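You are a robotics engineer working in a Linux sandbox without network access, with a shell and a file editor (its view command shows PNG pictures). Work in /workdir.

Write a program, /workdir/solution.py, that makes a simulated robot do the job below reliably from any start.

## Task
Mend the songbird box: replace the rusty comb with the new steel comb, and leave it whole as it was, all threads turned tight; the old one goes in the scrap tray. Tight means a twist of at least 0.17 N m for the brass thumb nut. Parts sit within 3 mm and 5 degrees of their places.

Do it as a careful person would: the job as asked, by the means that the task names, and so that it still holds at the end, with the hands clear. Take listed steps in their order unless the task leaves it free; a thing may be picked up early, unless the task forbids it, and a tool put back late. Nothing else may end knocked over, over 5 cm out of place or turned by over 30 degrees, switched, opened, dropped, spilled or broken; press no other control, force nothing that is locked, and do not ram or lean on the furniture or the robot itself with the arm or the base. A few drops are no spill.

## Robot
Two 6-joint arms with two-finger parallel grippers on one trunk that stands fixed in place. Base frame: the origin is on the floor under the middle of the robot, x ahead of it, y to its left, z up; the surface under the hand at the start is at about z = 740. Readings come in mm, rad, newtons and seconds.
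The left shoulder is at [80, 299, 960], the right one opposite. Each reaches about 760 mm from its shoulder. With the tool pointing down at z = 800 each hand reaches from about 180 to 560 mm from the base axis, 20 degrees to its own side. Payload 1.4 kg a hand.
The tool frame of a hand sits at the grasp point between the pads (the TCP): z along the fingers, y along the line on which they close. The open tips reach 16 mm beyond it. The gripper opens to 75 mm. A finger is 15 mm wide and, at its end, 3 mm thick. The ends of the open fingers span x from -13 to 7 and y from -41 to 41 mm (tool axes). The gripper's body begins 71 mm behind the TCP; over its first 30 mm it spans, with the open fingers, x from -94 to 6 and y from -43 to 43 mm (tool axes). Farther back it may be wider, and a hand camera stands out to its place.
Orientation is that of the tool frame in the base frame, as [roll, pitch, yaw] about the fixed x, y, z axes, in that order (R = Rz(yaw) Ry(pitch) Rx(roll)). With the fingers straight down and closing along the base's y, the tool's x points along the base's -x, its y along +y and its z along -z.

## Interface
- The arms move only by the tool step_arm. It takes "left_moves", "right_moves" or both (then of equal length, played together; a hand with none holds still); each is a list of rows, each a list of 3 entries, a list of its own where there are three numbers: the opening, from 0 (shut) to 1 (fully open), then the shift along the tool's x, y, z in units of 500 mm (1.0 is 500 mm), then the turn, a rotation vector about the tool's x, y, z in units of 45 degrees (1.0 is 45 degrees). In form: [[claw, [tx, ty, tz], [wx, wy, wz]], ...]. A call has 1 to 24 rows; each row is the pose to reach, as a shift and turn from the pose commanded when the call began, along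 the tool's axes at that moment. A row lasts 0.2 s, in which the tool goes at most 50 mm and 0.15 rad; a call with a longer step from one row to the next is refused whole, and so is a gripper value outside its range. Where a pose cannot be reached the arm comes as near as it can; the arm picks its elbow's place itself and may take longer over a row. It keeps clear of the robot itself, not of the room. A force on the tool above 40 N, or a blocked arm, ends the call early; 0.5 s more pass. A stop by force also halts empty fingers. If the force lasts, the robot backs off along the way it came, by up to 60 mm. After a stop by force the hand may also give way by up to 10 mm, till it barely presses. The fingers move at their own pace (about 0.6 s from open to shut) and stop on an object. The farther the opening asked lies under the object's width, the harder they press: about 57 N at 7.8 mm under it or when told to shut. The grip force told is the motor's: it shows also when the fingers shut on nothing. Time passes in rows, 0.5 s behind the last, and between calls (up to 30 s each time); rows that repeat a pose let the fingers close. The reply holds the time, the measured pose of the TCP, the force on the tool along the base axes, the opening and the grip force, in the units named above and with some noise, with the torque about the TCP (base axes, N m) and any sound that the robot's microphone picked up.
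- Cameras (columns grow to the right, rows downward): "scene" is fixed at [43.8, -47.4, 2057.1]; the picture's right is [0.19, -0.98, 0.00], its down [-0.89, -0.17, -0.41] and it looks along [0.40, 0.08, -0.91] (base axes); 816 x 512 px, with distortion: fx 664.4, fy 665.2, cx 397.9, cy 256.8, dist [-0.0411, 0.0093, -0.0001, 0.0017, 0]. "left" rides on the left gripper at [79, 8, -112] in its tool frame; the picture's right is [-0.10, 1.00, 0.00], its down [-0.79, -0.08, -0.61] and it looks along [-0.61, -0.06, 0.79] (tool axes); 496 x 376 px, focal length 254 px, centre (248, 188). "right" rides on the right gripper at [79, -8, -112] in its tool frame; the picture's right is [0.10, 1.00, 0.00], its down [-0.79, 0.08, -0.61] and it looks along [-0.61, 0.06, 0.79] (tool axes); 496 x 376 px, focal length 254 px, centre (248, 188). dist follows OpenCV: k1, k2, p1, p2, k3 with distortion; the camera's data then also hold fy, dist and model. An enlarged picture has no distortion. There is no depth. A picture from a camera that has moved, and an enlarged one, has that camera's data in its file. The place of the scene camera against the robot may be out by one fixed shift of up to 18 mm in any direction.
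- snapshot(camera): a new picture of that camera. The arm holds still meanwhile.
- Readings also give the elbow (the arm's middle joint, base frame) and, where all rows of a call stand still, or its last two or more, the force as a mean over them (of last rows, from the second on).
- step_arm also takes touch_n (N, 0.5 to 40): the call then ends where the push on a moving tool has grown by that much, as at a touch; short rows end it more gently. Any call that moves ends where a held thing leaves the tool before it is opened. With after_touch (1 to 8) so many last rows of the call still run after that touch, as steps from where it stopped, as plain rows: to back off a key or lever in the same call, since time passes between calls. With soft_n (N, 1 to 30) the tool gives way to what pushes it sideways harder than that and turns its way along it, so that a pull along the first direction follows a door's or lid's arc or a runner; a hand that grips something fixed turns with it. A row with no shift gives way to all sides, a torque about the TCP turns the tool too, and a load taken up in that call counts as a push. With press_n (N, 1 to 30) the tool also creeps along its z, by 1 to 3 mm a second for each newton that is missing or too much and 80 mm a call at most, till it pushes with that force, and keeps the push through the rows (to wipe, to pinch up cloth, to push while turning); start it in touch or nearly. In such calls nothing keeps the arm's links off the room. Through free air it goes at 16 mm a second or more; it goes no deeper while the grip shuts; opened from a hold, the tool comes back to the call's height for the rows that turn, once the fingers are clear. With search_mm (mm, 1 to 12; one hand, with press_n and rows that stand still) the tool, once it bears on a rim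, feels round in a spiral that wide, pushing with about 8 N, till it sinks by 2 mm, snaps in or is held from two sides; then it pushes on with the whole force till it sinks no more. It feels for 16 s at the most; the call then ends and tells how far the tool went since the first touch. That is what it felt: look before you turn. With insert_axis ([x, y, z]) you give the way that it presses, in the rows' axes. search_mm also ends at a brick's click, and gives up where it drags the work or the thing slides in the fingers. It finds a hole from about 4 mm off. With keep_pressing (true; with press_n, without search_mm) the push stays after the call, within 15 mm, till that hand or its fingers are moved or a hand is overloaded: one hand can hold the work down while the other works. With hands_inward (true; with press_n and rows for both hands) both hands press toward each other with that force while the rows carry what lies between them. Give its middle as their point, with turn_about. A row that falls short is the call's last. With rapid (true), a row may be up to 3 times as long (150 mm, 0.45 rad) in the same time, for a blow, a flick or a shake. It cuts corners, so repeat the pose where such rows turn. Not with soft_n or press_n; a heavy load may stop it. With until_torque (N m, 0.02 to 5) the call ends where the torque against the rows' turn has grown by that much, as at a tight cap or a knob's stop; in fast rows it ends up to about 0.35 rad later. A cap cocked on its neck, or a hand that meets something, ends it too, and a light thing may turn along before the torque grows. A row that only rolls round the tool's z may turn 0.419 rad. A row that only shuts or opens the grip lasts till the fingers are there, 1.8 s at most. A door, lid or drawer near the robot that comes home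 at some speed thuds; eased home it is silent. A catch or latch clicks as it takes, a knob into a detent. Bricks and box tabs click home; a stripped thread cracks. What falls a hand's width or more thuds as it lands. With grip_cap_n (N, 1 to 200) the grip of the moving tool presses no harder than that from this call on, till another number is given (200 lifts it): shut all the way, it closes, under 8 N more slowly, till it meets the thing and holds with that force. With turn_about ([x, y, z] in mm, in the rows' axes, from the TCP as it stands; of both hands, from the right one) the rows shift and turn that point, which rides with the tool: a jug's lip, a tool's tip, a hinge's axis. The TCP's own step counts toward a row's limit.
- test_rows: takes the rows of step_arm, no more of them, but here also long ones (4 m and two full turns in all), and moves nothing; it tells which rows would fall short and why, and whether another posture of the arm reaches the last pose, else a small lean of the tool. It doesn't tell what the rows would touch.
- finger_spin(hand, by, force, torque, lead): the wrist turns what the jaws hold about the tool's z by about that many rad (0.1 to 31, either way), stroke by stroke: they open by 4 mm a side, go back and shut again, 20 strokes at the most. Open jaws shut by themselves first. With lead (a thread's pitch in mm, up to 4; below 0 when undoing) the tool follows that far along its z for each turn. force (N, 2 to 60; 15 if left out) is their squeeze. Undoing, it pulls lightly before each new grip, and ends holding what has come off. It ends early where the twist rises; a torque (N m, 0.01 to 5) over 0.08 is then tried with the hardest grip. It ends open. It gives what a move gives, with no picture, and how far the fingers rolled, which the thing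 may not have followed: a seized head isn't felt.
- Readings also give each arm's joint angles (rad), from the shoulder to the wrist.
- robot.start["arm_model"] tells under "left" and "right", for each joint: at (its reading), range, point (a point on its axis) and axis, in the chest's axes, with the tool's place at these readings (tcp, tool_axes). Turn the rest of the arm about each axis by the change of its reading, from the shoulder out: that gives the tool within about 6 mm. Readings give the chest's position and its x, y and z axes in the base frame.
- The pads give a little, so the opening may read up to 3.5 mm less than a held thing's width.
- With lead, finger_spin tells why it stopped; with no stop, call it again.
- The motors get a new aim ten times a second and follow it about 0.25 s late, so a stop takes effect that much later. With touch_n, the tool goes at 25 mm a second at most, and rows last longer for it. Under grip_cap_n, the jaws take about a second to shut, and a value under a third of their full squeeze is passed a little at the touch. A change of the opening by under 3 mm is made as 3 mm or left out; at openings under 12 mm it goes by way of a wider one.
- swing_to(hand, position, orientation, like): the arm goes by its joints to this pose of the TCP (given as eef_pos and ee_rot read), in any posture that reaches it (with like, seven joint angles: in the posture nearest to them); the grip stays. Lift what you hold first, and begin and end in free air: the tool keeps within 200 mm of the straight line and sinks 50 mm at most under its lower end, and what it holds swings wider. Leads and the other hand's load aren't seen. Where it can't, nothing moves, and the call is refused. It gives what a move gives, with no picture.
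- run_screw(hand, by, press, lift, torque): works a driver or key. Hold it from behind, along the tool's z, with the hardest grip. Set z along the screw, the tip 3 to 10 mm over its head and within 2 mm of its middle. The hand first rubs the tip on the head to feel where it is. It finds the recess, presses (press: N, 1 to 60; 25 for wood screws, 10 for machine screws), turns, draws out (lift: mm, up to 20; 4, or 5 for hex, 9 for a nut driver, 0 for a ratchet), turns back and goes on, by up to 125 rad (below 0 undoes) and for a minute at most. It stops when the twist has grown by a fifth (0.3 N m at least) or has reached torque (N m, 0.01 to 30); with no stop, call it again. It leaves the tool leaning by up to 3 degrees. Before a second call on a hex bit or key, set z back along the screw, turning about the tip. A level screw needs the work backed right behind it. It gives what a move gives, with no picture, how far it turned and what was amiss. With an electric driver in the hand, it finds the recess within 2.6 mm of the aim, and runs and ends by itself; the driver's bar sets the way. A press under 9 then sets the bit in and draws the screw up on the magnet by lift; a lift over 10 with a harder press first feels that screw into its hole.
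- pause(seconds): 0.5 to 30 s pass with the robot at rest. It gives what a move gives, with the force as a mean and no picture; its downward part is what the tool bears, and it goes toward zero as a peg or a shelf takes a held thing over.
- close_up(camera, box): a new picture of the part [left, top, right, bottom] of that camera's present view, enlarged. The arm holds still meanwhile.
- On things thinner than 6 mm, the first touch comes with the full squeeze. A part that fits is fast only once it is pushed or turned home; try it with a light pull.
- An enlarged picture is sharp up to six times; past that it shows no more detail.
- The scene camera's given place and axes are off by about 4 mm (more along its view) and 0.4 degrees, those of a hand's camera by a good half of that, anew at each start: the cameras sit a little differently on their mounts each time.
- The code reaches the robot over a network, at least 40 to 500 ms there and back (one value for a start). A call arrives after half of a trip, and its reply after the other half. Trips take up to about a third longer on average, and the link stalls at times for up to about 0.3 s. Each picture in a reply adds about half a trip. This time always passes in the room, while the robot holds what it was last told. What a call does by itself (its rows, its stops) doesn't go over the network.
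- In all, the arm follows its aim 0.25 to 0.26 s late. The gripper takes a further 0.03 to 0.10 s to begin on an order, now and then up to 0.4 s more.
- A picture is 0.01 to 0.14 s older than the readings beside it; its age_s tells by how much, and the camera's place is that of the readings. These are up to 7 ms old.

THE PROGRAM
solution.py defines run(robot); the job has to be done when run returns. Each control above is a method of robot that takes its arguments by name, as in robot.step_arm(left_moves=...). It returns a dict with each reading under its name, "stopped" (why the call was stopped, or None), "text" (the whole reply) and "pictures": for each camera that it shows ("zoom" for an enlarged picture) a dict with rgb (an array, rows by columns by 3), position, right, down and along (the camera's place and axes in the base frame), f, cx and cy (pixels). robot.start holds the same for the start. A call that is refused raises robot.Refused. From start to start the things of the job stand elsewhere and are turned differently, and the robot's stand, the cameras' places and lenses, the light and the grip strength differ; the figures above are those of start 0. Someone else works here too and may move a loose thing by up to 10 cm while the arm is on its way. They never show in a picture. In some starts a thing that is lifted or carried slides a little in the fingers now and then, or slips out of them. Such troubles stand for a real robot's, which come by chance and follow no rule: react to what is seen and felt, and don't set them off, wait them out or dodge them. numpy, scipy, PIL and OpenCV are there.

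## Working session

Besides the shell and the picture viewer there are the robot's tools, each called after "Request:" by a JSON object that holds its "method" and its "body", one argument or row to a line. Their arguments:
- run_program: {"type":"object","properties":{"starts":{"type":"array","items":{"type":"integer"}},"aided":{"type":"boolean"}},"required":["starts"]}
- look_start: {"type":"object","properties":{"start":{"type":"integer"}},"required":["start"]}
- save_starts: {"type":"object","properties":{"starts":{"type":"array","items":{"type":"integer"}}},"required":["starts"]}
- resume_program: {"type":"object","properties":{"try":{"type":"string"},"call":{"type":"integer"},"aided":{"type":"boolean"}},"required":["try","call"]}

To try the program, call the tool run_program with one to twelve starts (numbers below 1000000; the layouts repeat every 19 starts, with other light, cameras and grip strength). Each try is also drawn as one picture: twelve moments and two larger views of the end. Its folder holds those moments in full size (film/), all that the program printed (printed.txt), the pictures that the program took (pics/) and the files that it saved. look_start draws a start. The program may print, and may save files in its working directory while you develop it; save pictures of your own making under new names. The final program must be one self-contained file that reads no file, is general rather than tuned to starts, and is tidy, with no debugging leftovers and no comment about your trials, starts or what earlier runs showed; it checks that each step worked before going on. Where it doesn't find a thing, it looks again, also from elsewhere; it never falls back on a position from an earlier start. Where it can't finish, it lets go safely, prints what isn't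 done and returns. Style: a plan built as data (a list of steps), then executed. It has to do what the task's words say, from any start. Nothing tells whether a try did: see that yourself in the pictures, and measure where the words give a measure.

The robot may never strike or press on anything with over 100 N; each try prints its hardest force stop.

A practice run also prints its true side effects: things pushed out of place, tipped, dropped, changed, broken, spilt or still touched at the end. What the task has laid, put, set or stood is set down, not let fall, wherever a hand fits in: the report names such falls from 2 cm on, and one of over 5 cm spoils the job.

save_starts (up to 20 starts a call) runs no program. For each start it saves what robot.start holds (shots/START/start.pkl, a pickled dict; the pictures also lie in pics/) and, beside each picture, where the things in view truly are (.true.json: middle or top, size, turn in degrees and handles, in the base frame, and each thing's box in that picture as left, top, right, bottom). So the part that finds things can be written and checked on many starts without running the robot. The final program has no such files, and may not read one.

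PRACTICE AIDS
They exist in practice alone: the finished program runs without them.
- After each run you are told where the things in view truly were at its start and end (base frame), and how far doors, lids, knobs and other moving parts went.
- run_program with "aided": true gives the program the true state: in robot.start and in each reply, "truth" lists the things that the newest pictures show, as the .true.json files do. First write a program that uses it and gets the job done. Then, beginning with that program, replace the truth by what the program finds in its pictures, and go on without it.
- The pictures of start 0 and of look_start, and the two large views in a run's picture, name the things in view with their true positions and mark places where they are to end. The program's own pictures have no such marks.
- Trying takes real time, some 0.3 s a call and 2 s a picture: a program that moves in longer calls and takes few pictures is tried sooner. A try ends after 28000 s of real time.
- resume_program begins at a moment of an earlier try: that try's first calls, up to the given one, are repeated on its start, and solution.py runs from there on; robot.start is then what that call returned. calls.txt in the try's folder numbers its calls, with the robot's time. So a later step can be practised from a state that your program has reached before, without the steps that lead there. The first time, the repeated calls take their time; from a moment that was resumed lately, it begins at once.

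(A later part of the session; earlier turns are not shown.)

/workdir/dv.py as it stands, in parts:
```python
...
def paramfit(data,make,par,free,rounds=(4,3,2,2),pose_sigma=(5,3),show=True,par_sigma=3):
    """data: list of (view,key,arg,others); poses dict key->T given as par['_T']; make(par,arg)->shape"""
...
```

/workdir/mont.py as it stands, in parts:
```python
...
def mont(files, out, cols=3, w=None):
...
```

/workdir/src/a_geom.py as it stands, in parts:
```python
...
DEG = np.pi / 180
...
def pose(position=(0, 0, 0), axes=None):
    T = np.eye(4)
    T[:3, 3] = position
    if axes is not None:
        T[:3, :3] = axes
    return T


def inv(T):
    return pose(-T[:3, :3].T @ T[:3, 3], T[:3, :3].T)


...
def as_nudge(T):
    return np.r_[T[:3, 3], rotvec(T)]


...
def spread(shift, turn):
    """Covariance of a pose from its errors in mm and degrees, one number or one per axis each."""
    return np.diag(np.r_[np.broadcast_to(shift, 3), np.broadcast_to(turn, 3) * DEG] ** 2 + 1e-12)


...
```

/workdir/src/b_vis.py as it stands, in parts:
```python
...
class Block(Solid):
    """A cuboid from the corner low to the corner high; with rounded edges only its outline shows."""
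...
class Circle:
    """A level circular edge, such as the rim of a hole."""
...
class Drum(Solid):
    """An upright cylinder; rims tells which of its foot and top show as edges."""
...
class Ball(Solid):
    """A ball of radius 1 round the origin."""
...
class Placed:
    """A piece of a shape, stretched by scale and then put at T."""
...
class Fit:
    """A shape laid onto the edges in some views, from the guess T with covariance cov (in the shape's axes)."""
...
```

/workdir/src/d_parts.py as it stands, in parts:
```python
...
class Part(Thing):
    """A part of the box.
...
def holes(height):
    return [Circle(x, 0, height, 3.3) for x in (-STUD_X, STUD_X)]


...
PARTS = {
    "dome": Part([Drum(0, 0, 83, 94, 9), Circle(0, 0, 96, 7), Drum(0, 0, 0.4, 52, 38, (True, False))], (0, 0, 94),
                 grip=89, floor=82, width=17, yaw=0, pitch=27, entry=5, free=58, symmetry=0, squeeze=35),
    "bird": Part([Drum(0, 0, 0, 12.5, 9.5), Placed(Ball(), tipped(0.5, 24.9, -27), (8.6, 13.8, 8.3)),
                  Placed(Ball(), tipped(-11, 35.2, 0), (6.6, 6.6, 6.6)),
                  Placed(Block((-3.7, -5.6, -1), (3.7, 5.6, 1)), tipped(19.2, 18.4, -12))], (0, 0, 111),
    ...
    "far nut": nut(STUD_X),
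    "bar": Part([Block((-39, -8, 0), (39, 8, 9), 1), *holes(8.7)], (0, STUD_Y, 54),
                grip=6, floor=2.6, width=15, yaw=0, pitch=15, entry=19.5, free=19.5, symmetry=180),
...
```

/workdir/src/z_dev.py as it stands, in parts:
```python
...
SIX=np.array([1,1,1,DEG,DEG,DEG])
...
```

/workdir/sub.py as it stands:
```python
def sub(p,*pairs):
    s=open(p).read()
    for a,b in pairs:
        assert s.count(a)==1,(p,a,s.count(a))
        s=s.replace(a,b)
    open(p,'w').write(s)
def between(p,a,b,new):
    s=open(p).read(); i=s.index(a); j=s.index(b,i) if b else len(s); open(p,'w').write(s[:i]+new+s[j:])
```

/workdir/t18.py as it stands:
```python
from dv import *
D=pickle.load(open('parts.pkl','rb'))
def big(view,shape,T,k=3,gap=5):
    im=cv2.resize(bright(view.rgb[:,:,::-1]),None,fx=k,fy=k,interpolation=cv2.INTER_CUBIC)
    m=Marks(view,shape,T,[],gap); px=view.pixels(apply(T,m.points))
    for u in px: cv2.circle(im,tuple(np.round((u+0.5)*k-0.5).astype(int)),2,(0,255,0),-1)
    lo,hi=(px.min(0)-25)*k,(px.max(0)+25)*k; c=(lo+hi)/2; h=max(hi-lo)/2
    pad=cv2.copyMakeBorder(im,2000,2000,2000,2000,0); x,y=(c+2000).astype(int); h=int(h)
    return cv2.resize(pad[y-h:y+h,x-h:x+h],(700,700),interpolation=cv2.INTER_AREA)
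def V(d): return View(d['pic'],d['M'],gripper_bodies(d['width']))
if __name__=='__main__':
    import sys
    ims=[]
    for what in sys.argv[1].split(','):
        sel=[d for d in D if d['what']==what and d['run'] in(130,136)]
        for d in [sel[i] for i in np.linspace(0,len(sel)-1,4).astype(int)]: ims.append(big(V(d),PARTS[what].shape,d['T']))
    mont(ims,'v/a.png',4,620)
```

View /workdir/v/a.png

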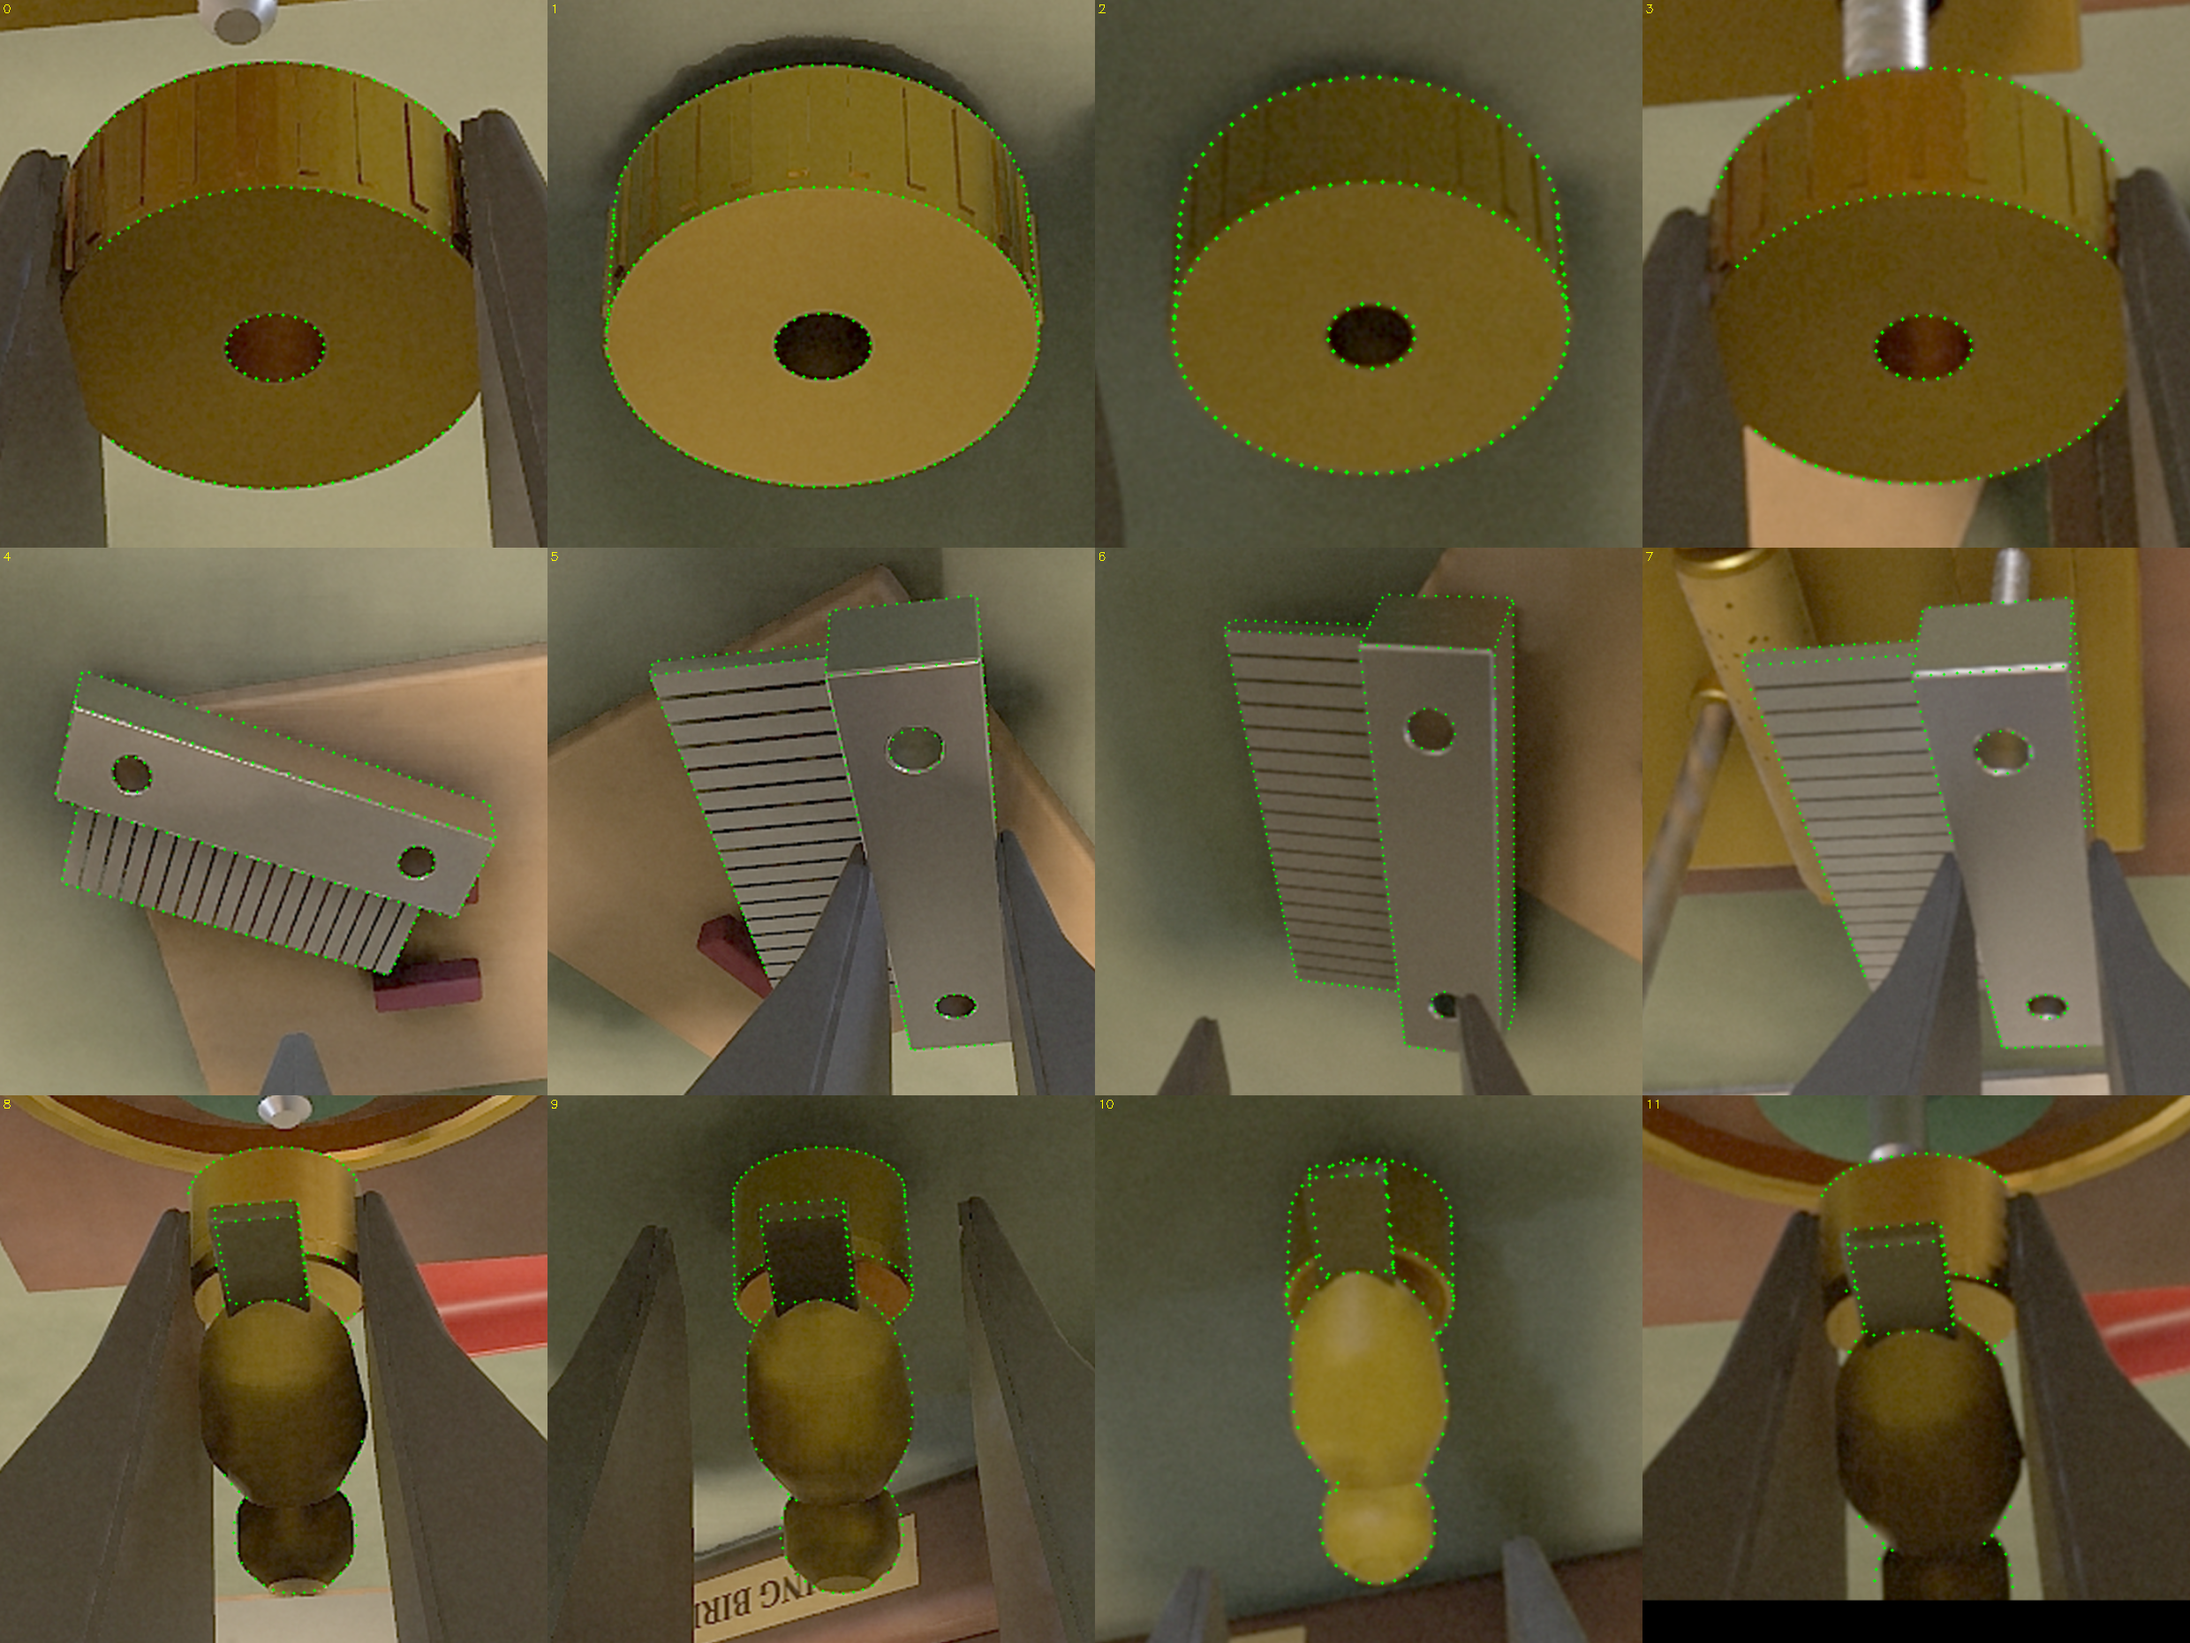

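```bash
cd /workdir && cat > t19.py <<'EOF'
from t18 import *
import sys
sel=[d for d in D if d['what']=='bar']
def bar(p,arg=None): return [Block((-p['l'],-p['w'],p['z0']),(p['l'],p['w'],p['z1'])),*[Circle(x,0,p['z1'],p['r']) for x in(-27,27)]]
par=dict(l=39,w=8,z0=0,z1=9,r=3.3,_T={}); data=[]
for i,d in enumerate(sel):
    v=V(d); F=Fit([v],bar(par),d['T'],spread((5,1.5,4),(1.5,3,1.5)))
    if i<24: print(d['run'],d['k'],d['held'],f'{F.share:.2f}',as_nudge(inv(d['T'])@F.T)/SIX if 0 else as_nudge(inv(d['T'])@F.T)/[1,1,1,DEG,DEG,DEG])
    par['_T'][i]=F.T; data.append((v,i,None,[]))
data=data[::2]; par['_T']={k:par['_T'][k] for _,k,_,_ in data}
paramfit(data,bar,par,['l','w','z0','r'],pose_sigma=(3,2))
mont([big(v,bar(par),par['_T'][k]) for v,k,_,_ in data[:8]],'v/a.png',4,550)
EOF
python t19.py
```

```text
126 57 True 0.56 [ 2.57 -0.58 -2.32  0.11 -0.47  0.54]
126 58 True 0.67 [ 1.4  -0.02 -1.65 -0.24 -0.39  0.14]
126 59 False 0.59 [ 1.34  0.   -1.25  0.   -1.21  0.06]
126 83 False 0.71 [ 1.47 -0.13 -1.82 -0.67 -1.19 -0.  ]
126 84 False 0.64 [-0.68  0.15  1.12  0.06  1.4   0.38]
126 85 False 0.61 [ 1.43  0.06 -1.1   0.17 -1.21  0.31]
126 86 True 0.69 [ 1.13 -0.07 -1.34  0.18  0.07 -0.13]
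126 87 True 0.64 [ 0.65 -0.01 -1.14  0.23 -0.31 -0.01]
126 89 True 0.66 [ 0.47  0.02 -0.96  0.34 -0.26 -0.05]
127 53 True 0.78 [ 2.56 -0.55 -2.41 -0.89 -0.67 -0.09]
127 54 True 0.78 [ 1.1  -0.05 -0.82 -0.46  0.52 -0.06]
127 55 False 0.76 [ 0.59  0.03 -0.49 -0.13  0.69 -0.04]
127 73 False 0.77 [ 1.6  -0.09 -2.35  0.35 -0.69  0.16]
127 74 False 0.81 [ 0.76 -0.02 -0.68 -0.61  0.62 -0.04]
127 75 False 0.72 [ 1.81 -0.1  -2.02  0.5  -0.69  0.13]
127 76 True 0.82 [ 0.54 -0.04 -0.46 -0.88  0.72 -0.1 ]
127 77 True 0.62 [ 0.75  0.02 -0.76  0.11  0.4  -0.17]
127 79 True 0.63 [ 0.83 -0.02 -0.82 -0.49  0.43  0.  ]
129 54 True 0.72 [ 4.18 -0.78 -3.9  -0.82 -1.74  0.24]
129 55 True 0.72 [-2.59  0.12 -1.33 -0.18 -4.27  0.27]
129 56 False 0.65 [-5.27  0.24  0.58 -0.15 -1.1   0.38]
129 80 False 0.73 [-2.81  0.22  1.74  0.04 -1.07  0.4 ]
129 81 False 0.72 [-4.16  0.21  0.13 -0.3  -1.08  0.51]
129 82 False 0.69 [-4.51  0.15  0.01 -0.15 -1.05  0.28]
share 0.73 l=38.88(0.03) w=8.00(0.00) z0=-0.08(0.05) r=3.26(0.02)
```

View /workdir/v/a.png

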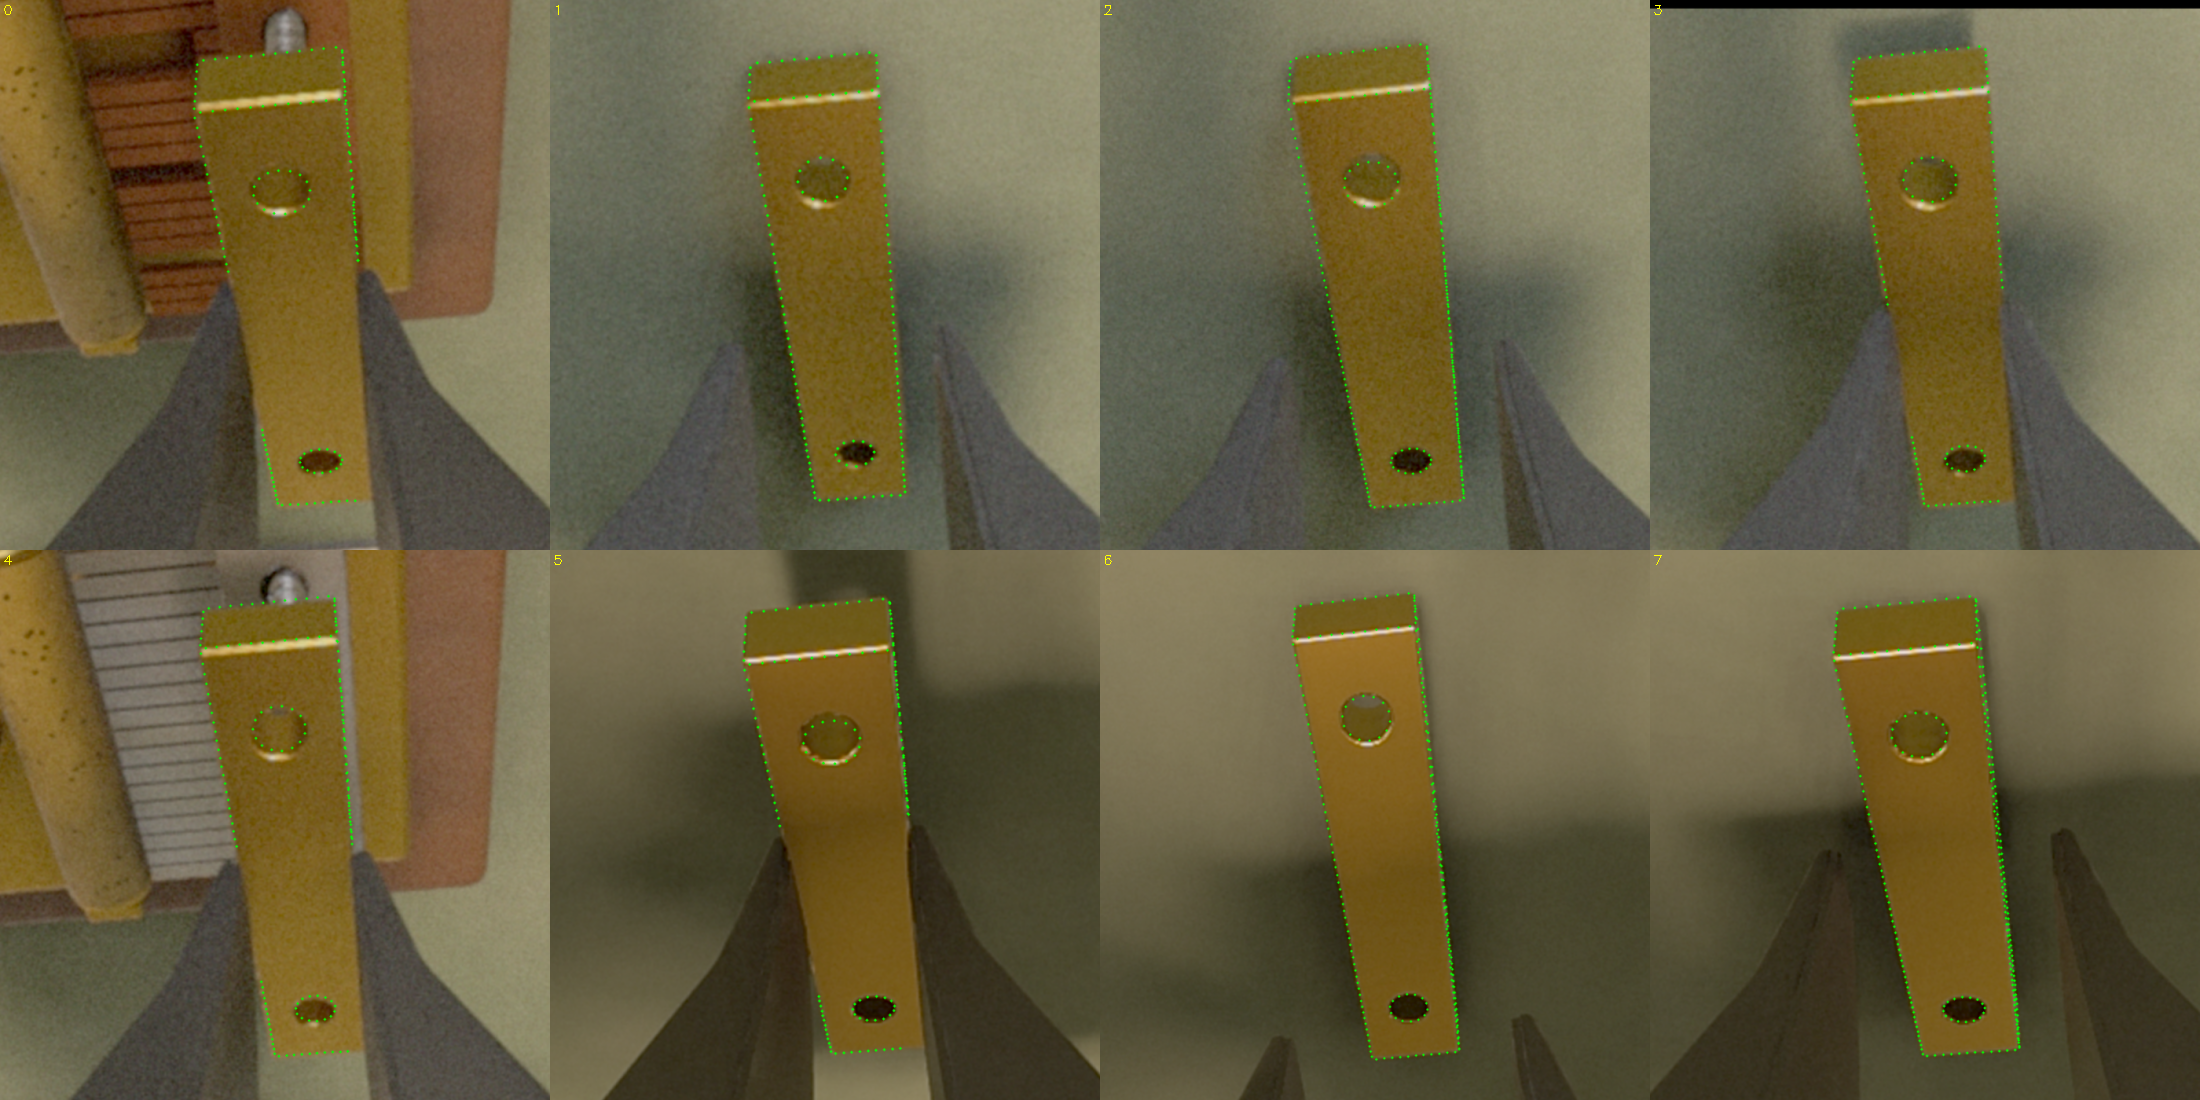

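```bash
cd /workdir && python - <<'EOF'
import sys; sys.path.insert(0,'/workdir')
from sub import *
sub('src/d_parts.py',("Part([Block((-39, -8, 0), (39, 8, 9), 1), *holes(8.7)]","Part([Block((-38.9, -8, 0), (38.9, 8, 9)), *holes(0), *holes(9)]"))
EOF
cat > t20.py <<'EOF'
from t18 import *
sel=[d for d in D if d['what']=='dome']
print(len(sel),[(d['run'],d['k'],int(d['held'])) for d in sel])
def dome(p,arg=None):
    return [Drum(0,0,83,94,9),Circle(0,0,96,7),Circle(0,0,0,p['ro']),Circle(0,0,p['zi'],p['ri']),Placed(Ball(),pose((0,0,p['zs'])),(p['ro'],p['ro'],p['h']))]
par=dict(ro=38,ri=35.5,zi=0,zs=52,h=32)
pick=[d for d in sel if not d['held']]
ims=[big(V(d),dome(par),d['T'],gap=9,k=5) for d in [pick[i] for i in (2,3,10,11,14,15)]]
mont(ims,'v/a.png',3,700)
EOF
python t20.py
```

```text
80 [(126, 10, 1), (126, 11, 1), (126, 12, 0), (126, 136, 0), (126, 137, 0), (126, 138, 0), (126, 139, 1), (126, 140, 1), (126, 142, 1), (126, 144, 1), (127, 10, 1), (127, 11, 1), (127, 12, 0), (127, 129, 0), (127, 130, 0), (127, 131, 0), (127, 132, 1), (127, 133, 1), (127, 135, 1), (127, 137, 1), (129, 10, 1), (129, 11, 1), (129, 12, 0), (129, 169, 0), (129, 170, 0), (129, 171, 0), (129, 172, 1), (129, 173, 1), (129, 175, 1), (130, 10, 1), (130, 11, 1), (130, 12, 0), (130, 126, 0), (130, 127, 0), (130, 128, 0), (130, 129, 1), (130, 130, 1), (130, 132, 1), (132, 10, 1), (132, 11, 1), (132, 12, 0), (132, 133, 0), (132, 134, 0), (132, 135, 0), (132, 136, 1), (132, 137, 1), (132, 139, 1), (133, 10, 1), (133, 11, 1), (133, 12, 0), (133, 132, 0), (133, 133, 0), (133, 134, 0), (133, 135, 1), (133, 136, 1), (133, 138, 1), (133, 140, 1), (135, 10, 1), (135, 11, 1), (135, 12, 0), (135, 151, 0), (135, 152, 0), (135, 153, 0), (135, 154, 1), (135, 155, 1), (135, 157, 1), (136, 10, 1), (136, 11, 1),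 (136, 12, 0), (136, 131, 0), (136, 132, 0), (136, 133, 0), (136, 134, 1), (136, 135, 1), (136, 137, 1), (136, 139, 1), (136, 141, 1), (136, 143, 1), (136, 145, 1), (136, 147, 1)]
```

View /workdir/v/a.png

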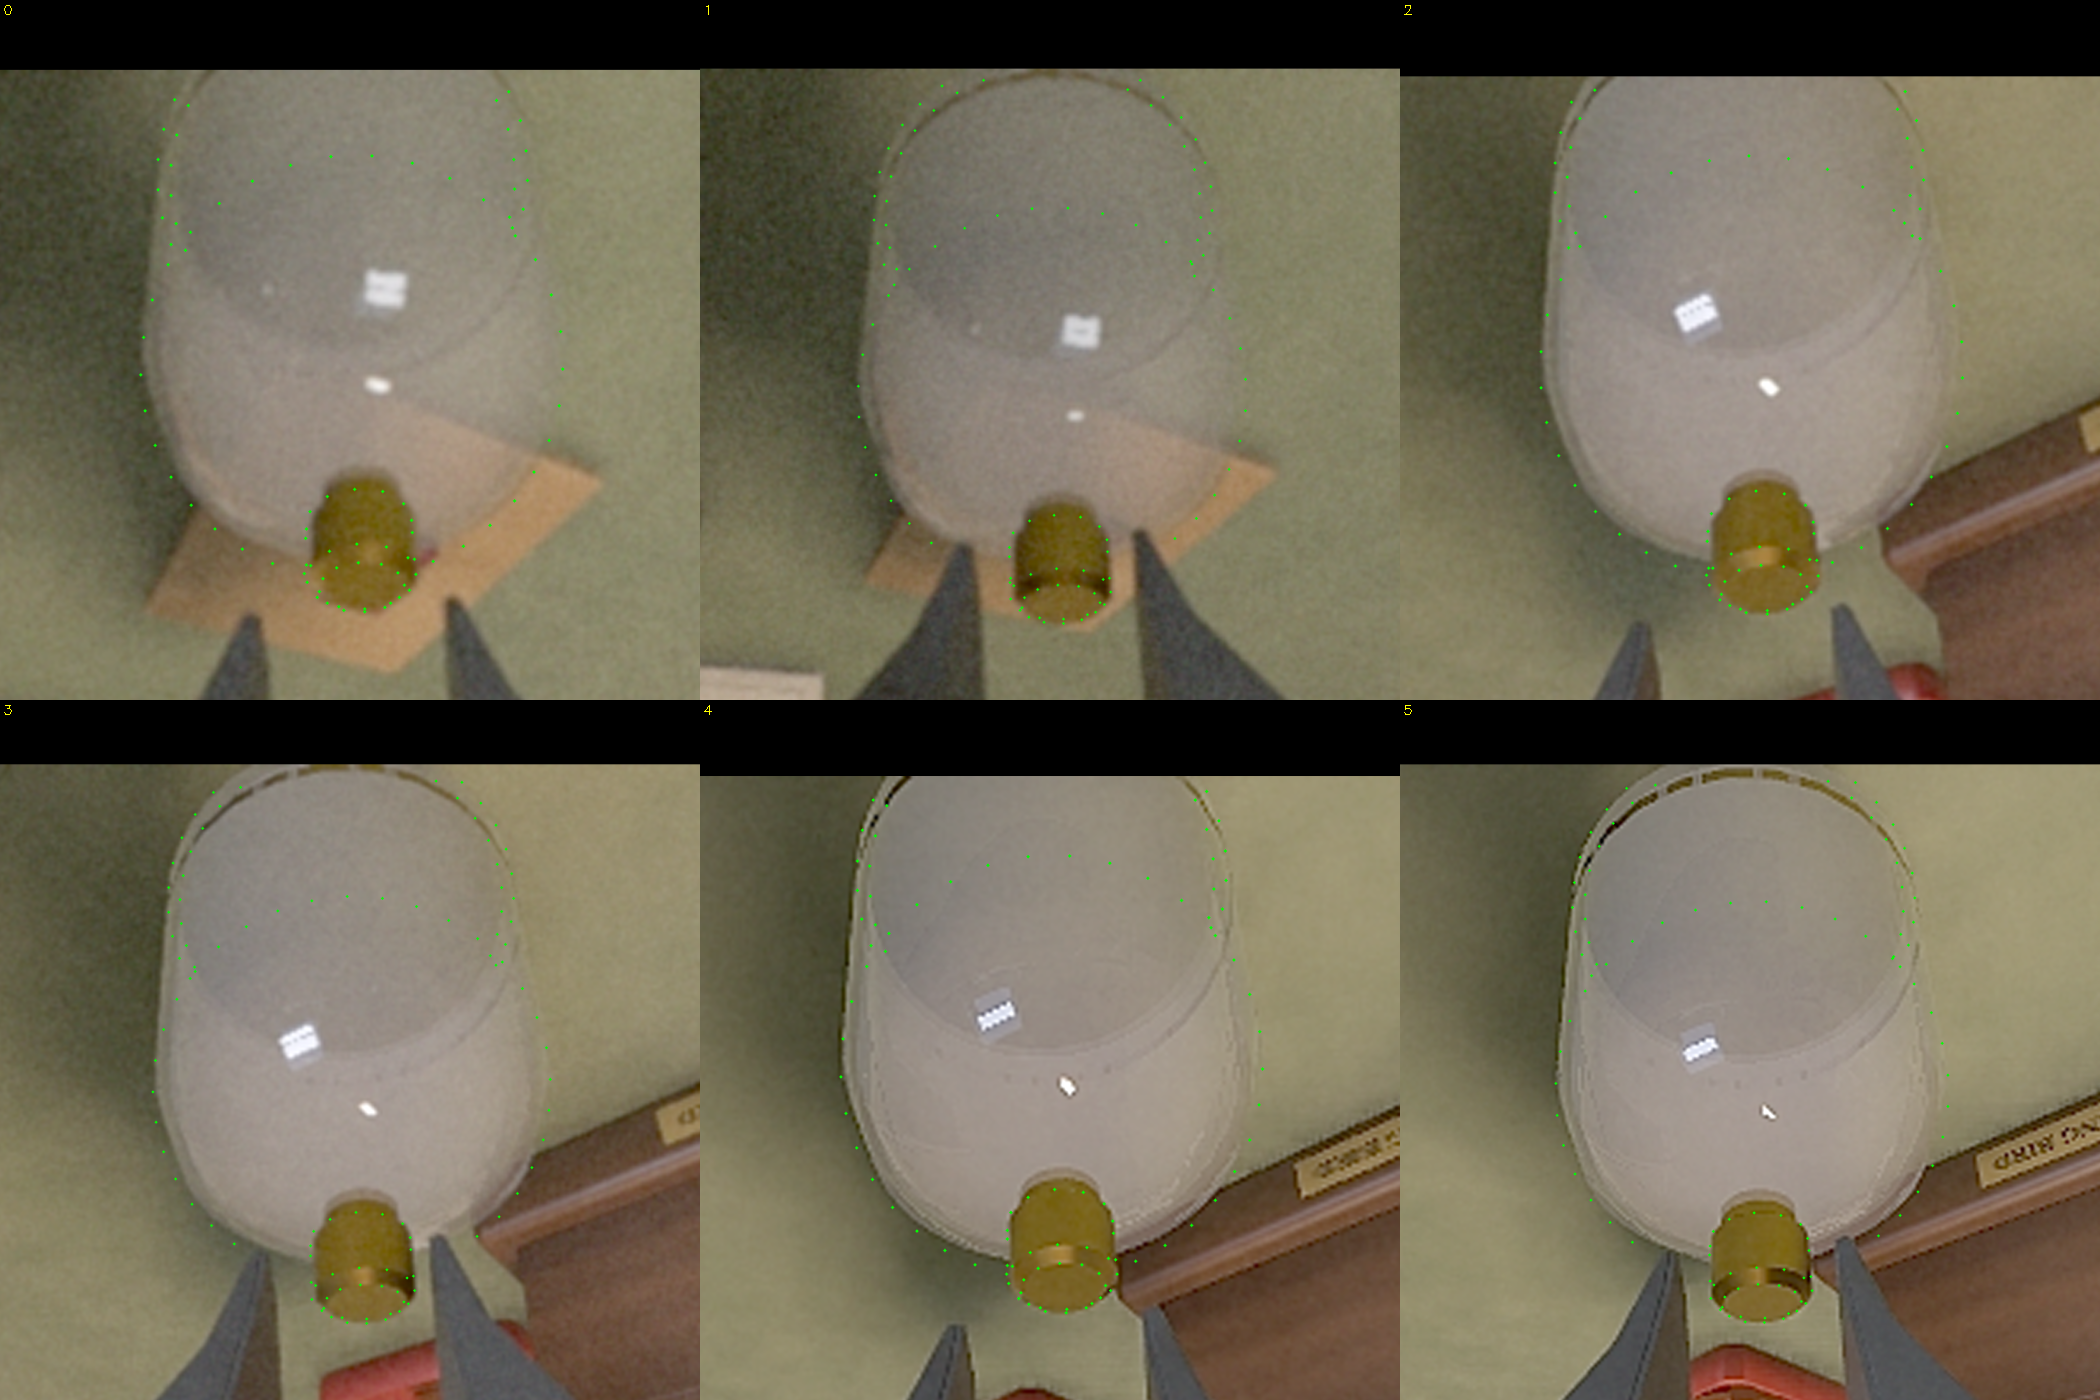

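```bash
cd /workdir && cat > t20.py <<'EOF'
from t18 import *
sel=[d for d in D if d['what']=='dome']
def dome(p,arg=None):
    return [Drum(0,0,p['k0'],p['k1'],9),Circle(0,0,96,p['rt']),Drum(0,0,p['n0'],p['k0'],p['rn'],(True,False),False),Drum(0,0,0.4,p['zs'],p['ro'],(True,False)),Placed(Ball(),pose((0,0,p['zs'])),(p['rs'],p['rs'],p['h']))]
par=dict(ro=38,rs=37.6,zs=52,h=30,k0=83,k1=94,rt=7,n0=81,rn=7,_T={}); data=[]
for i,d in enumerate(sel[::2]):
    par['_T'][i]=d['T']; data.append((V(d),i,None,[]))
paramfit(data,dome,par,['rs','zs','h','k0','k1','rt','n0','rn'],pose_sigma=(0.7,0.3),par_sigma=1.5)
paramfit(data,dome,par,['rs','zs','h','k0','k1','rt','n0','rn'],pose_sigma=(0.7,0.3),par_sigma=1.5)
for nm,sh in (('old',PARTS['dome'].shape),('new',dome(par))):
    F=[Fit([V(d)],sh,d['guess'],np.linalg.inv(d['prior'])) for d in sel if not d['held']]
    print(nm,np.percentile([f.share for f in F],[0,25,50,75]),np.percentile([f.merit for f in F],[0,25,50,75]),np.mean([f.count for f in F]))
mont([big(v,dome(par),par['_T'][k],gap=6,k=4) for v,k,_,_ in data[::7]][:6],'v/a.png',3,650)
EOF
python t20.py
```

```text
share 0.63 rs=37.55(0.07) zs=50.75(0.40) h=30.45(0.63) k0=82.86(0.10) k1=94.38(0.10) rt=6.88(0.10) n0=81.28(0.19) rn=7.65(0.18)
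share 0.63 rs=38.03(0.03) zs=48.18(0.24) h=33.79(0.41) k0=82.66(0.10) k1=94.43(0.10) rt=6.90(0.10) n0=81.11(0.19) rn=7.65(0.18)
old [0.41 0.5  0.54 0.63] [0.31 0.4  0.45 0.5 ] 137.0625
new [0.38 0.49 0.51 0.57] [0.31 0.42 0.44 0.5 ] 200.75
```

View /workdir/v/a.png

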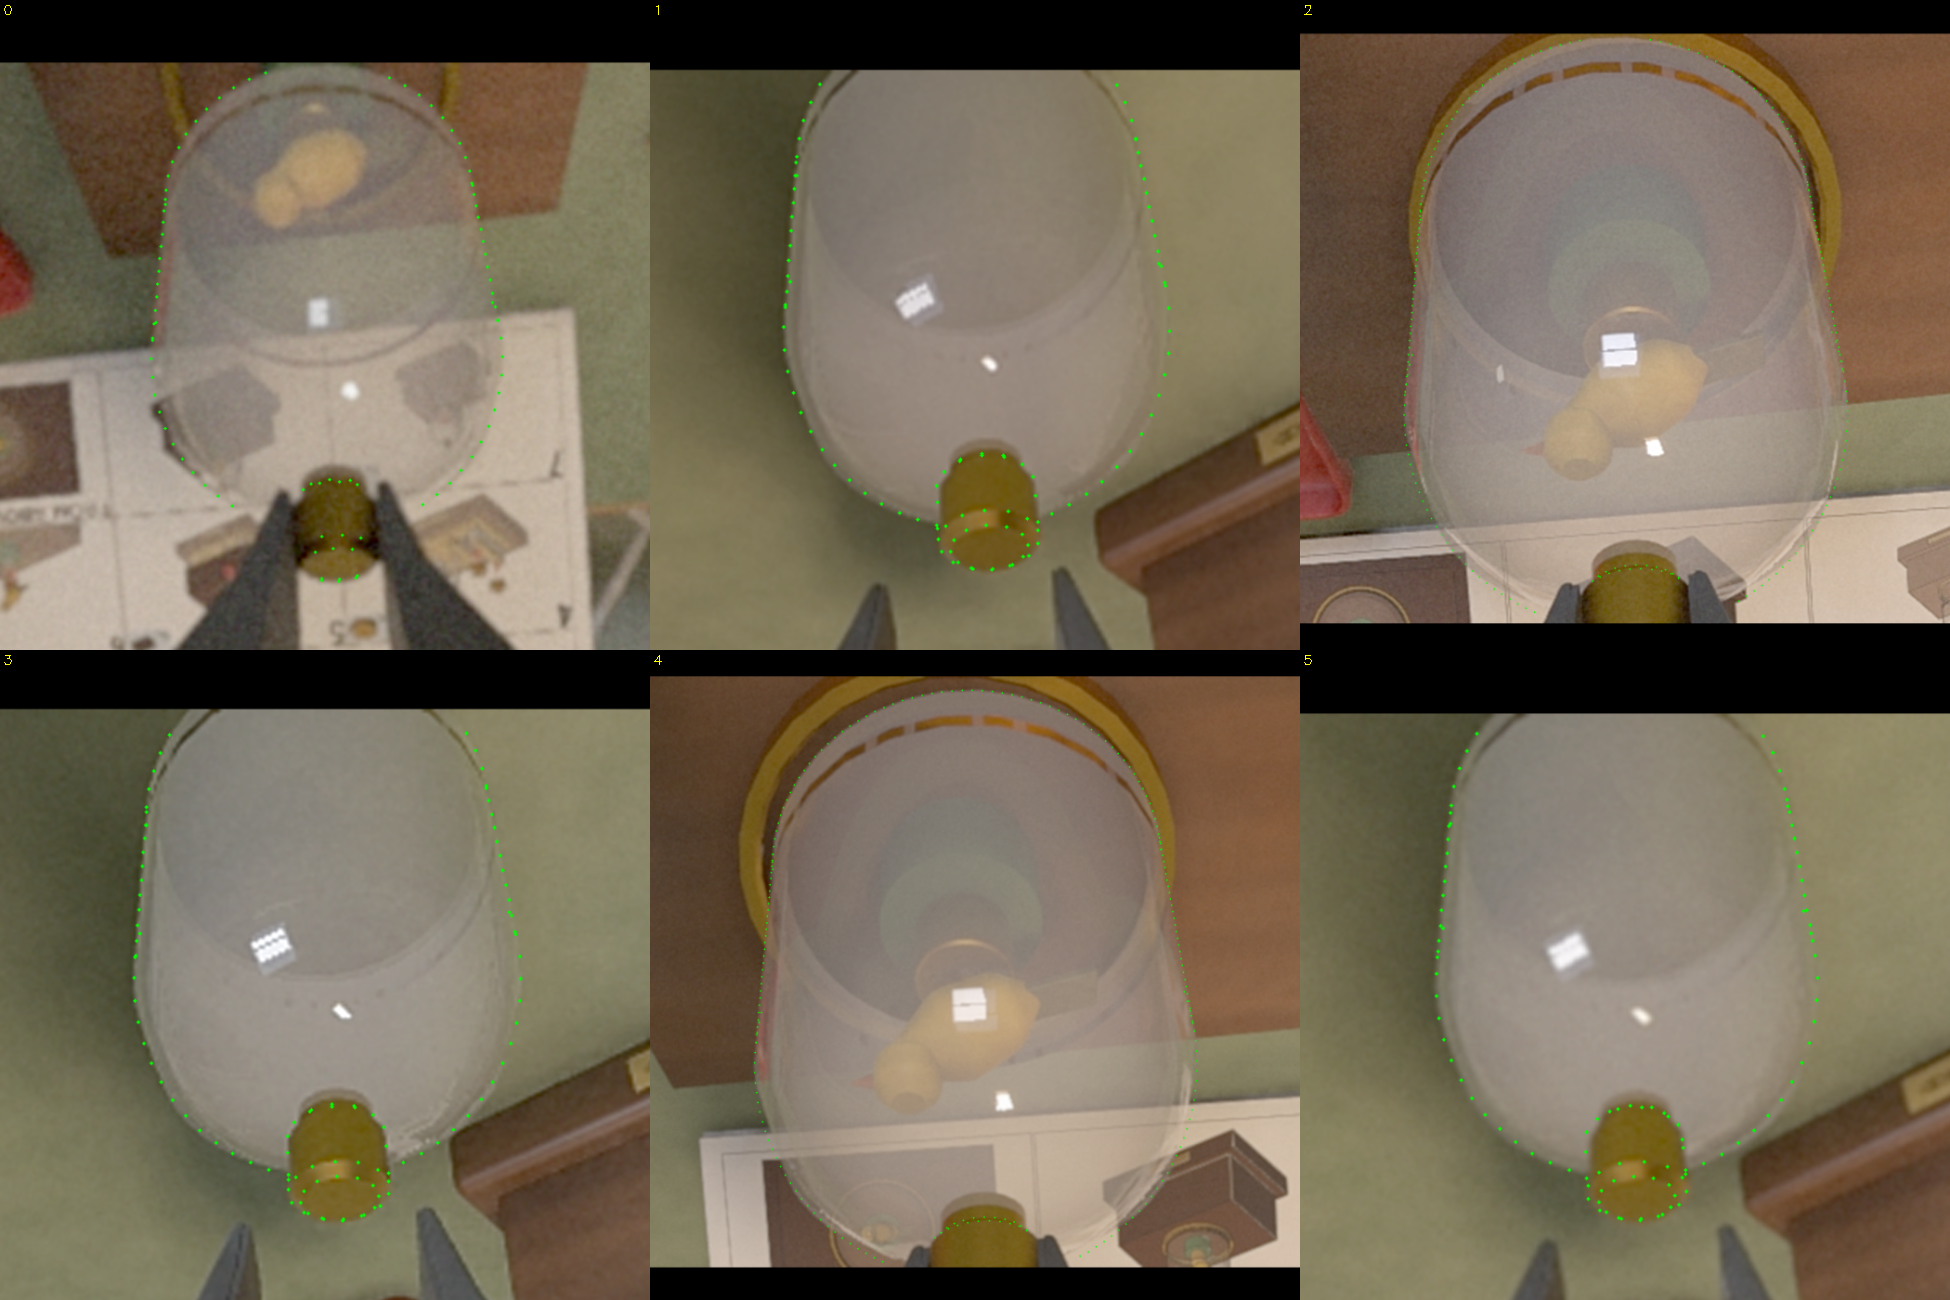

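```bash
cd /workdir && for r in 026_start126:16 026_start130:16 026_start133:16 026_start136:15 025_start122:13; do n=${r#*:}; echo "--- $r"; sed -n "/== step $n /,/== step $((n+1)) /p" runs/${r%:*}/dbg.txt | grep -B1 "^    height" | grep -v "^--" | paste - - | sed 's/ t=[0-9]*//; s/ Tz=.* w=[0-9.]*//' | cut -c1-130; done
```

```text
--- 026_start126:16
#933 6r  p=[482.0, 242.9, 878.0] F=[2.0, 0.8, 4.5] 	    height 10.0
#934 3r  p=[482.0, 242.9, 878.0] F=[2.1, 0.3, 3.5] 	    height 10.0
#935 13r  p=[481.6, 243.0, 877.3] F=[0.5, 0.1, 2.5] 	    height 9.3
#936 13r  p=[481.7, 243.2, 876.9] F=[4.5, 1.5, 3.3] 	    height 8.9
#937 13r  p=[481.7, 243.8, 870.1] F=[1.6, 0.7, 1.3] 	    height 2.0
--- 026_start130:16
#564 6r  p=[477.5, 195.4, 878.6] F=[0.9, -0.2, 3.5] 	    height 9.0
#565 3r  p=[477.7, 196.1, 878.9] F=[-1.4, 0.1, 2.2] 	    height 9.3
#566 13r  p=[477.7, 196.1, 878.6] F=[-0.6, -0.4, 1.9] 	    height 9.0
#567 13r  p=[478.3, 196.8, 878.2] F=[1.2, 0.1, 2.0] 	    height 8.6
#568 13r  p=[477.2, 197.2, 871.4] F=[0.9, -0.3, 0.1] 	    height 1.7
--- 026_start133:16
#609 6r  p=[535.0, 188.6, 877.7] F=[5.2, -0.0, 3.2] 	    height 9.3
#610 3r  p=[535.0, 188.4, 877.6] F=[1.0, 0.2, 2.6] 	    height 9.2
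#611 13r  p=[535.6, 189.4, 876.9] F=[1.6, 0.0, 2.0] 	    height 8.6
#612 13r  p=[535.5, 189.1, 876.4] F=[0.8, 0.2, 2.5] 	    height 8.0
#613 13r  p=[535.7, 189.9, 870.0] F=[0.8, 1.3, 0.1] 	    height 1.5
--- 026_start136:15
#629 10r  p=[529.5, 147.5, 870.6] F=[-2.5, 0.3, -2.1] 	    height 23.0
#630 9r  p=[528.8, 146.8, 857.1] F=[1.5, -1.0, -0.3] 	    height 9.7
#631 8r  p=[529.3, 147.7, 854.1] F=[-1.5, -0.2, 3.6] 	    height 6.8
#632 4r  p=[529.2, 147.4, 854.0] F=[0.1, -0.4, 5.1] 	    height 6.7
#633 13r  p=[530.7, 146.7, 854.0] F=[-1.1, -0.1, 3.3] 	    height 6.9
#634 13r  p=[531.1, 146.9, 853.8] F=[1.8, -0.2, 4.7] 	    height 6.8
#635 13r  p=[530.8, 145.8, 853.0] F=[-0.6, -0.2, 2.7] 	    height 6.1
#636 13r  p=[531.0, 146.3, 847.1] F=[0.1, -1.0, 1.5] 	    height 0.1
--- 025_start122:13
#410 8r  p=[559.1, 196.7, 832.0] F=[7.2, -1.6, 4.3] 	    height 12.8
#411 3r  p=[558.9, 196.5, 831.9] F=[-4.9, 1.2, 2.0] 	    height 12.7
#412 13r  p=[559.4, 196.7, 832.0] F=[2.8, 0.1, 3.3] 	    height 12.8
#413 13r  p=[559.4, 196.4, 832.0] F=[2.3, 0.7, 3.1] 	    height 12.8
#414 13r  p=[559.9, 196.6, 832.1] F=[2.3, -0.2, 3.4] 	    height 12.9
#415 13r  p=[559.7, 196.4, 831.7] F=[-9.8, 1.9, 1.1] 	    height 12.5
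#423 7r  p=[558.9, 193.9, 826.2] F=[3.9, -0.7, 2.6] 	    height 7.3
```

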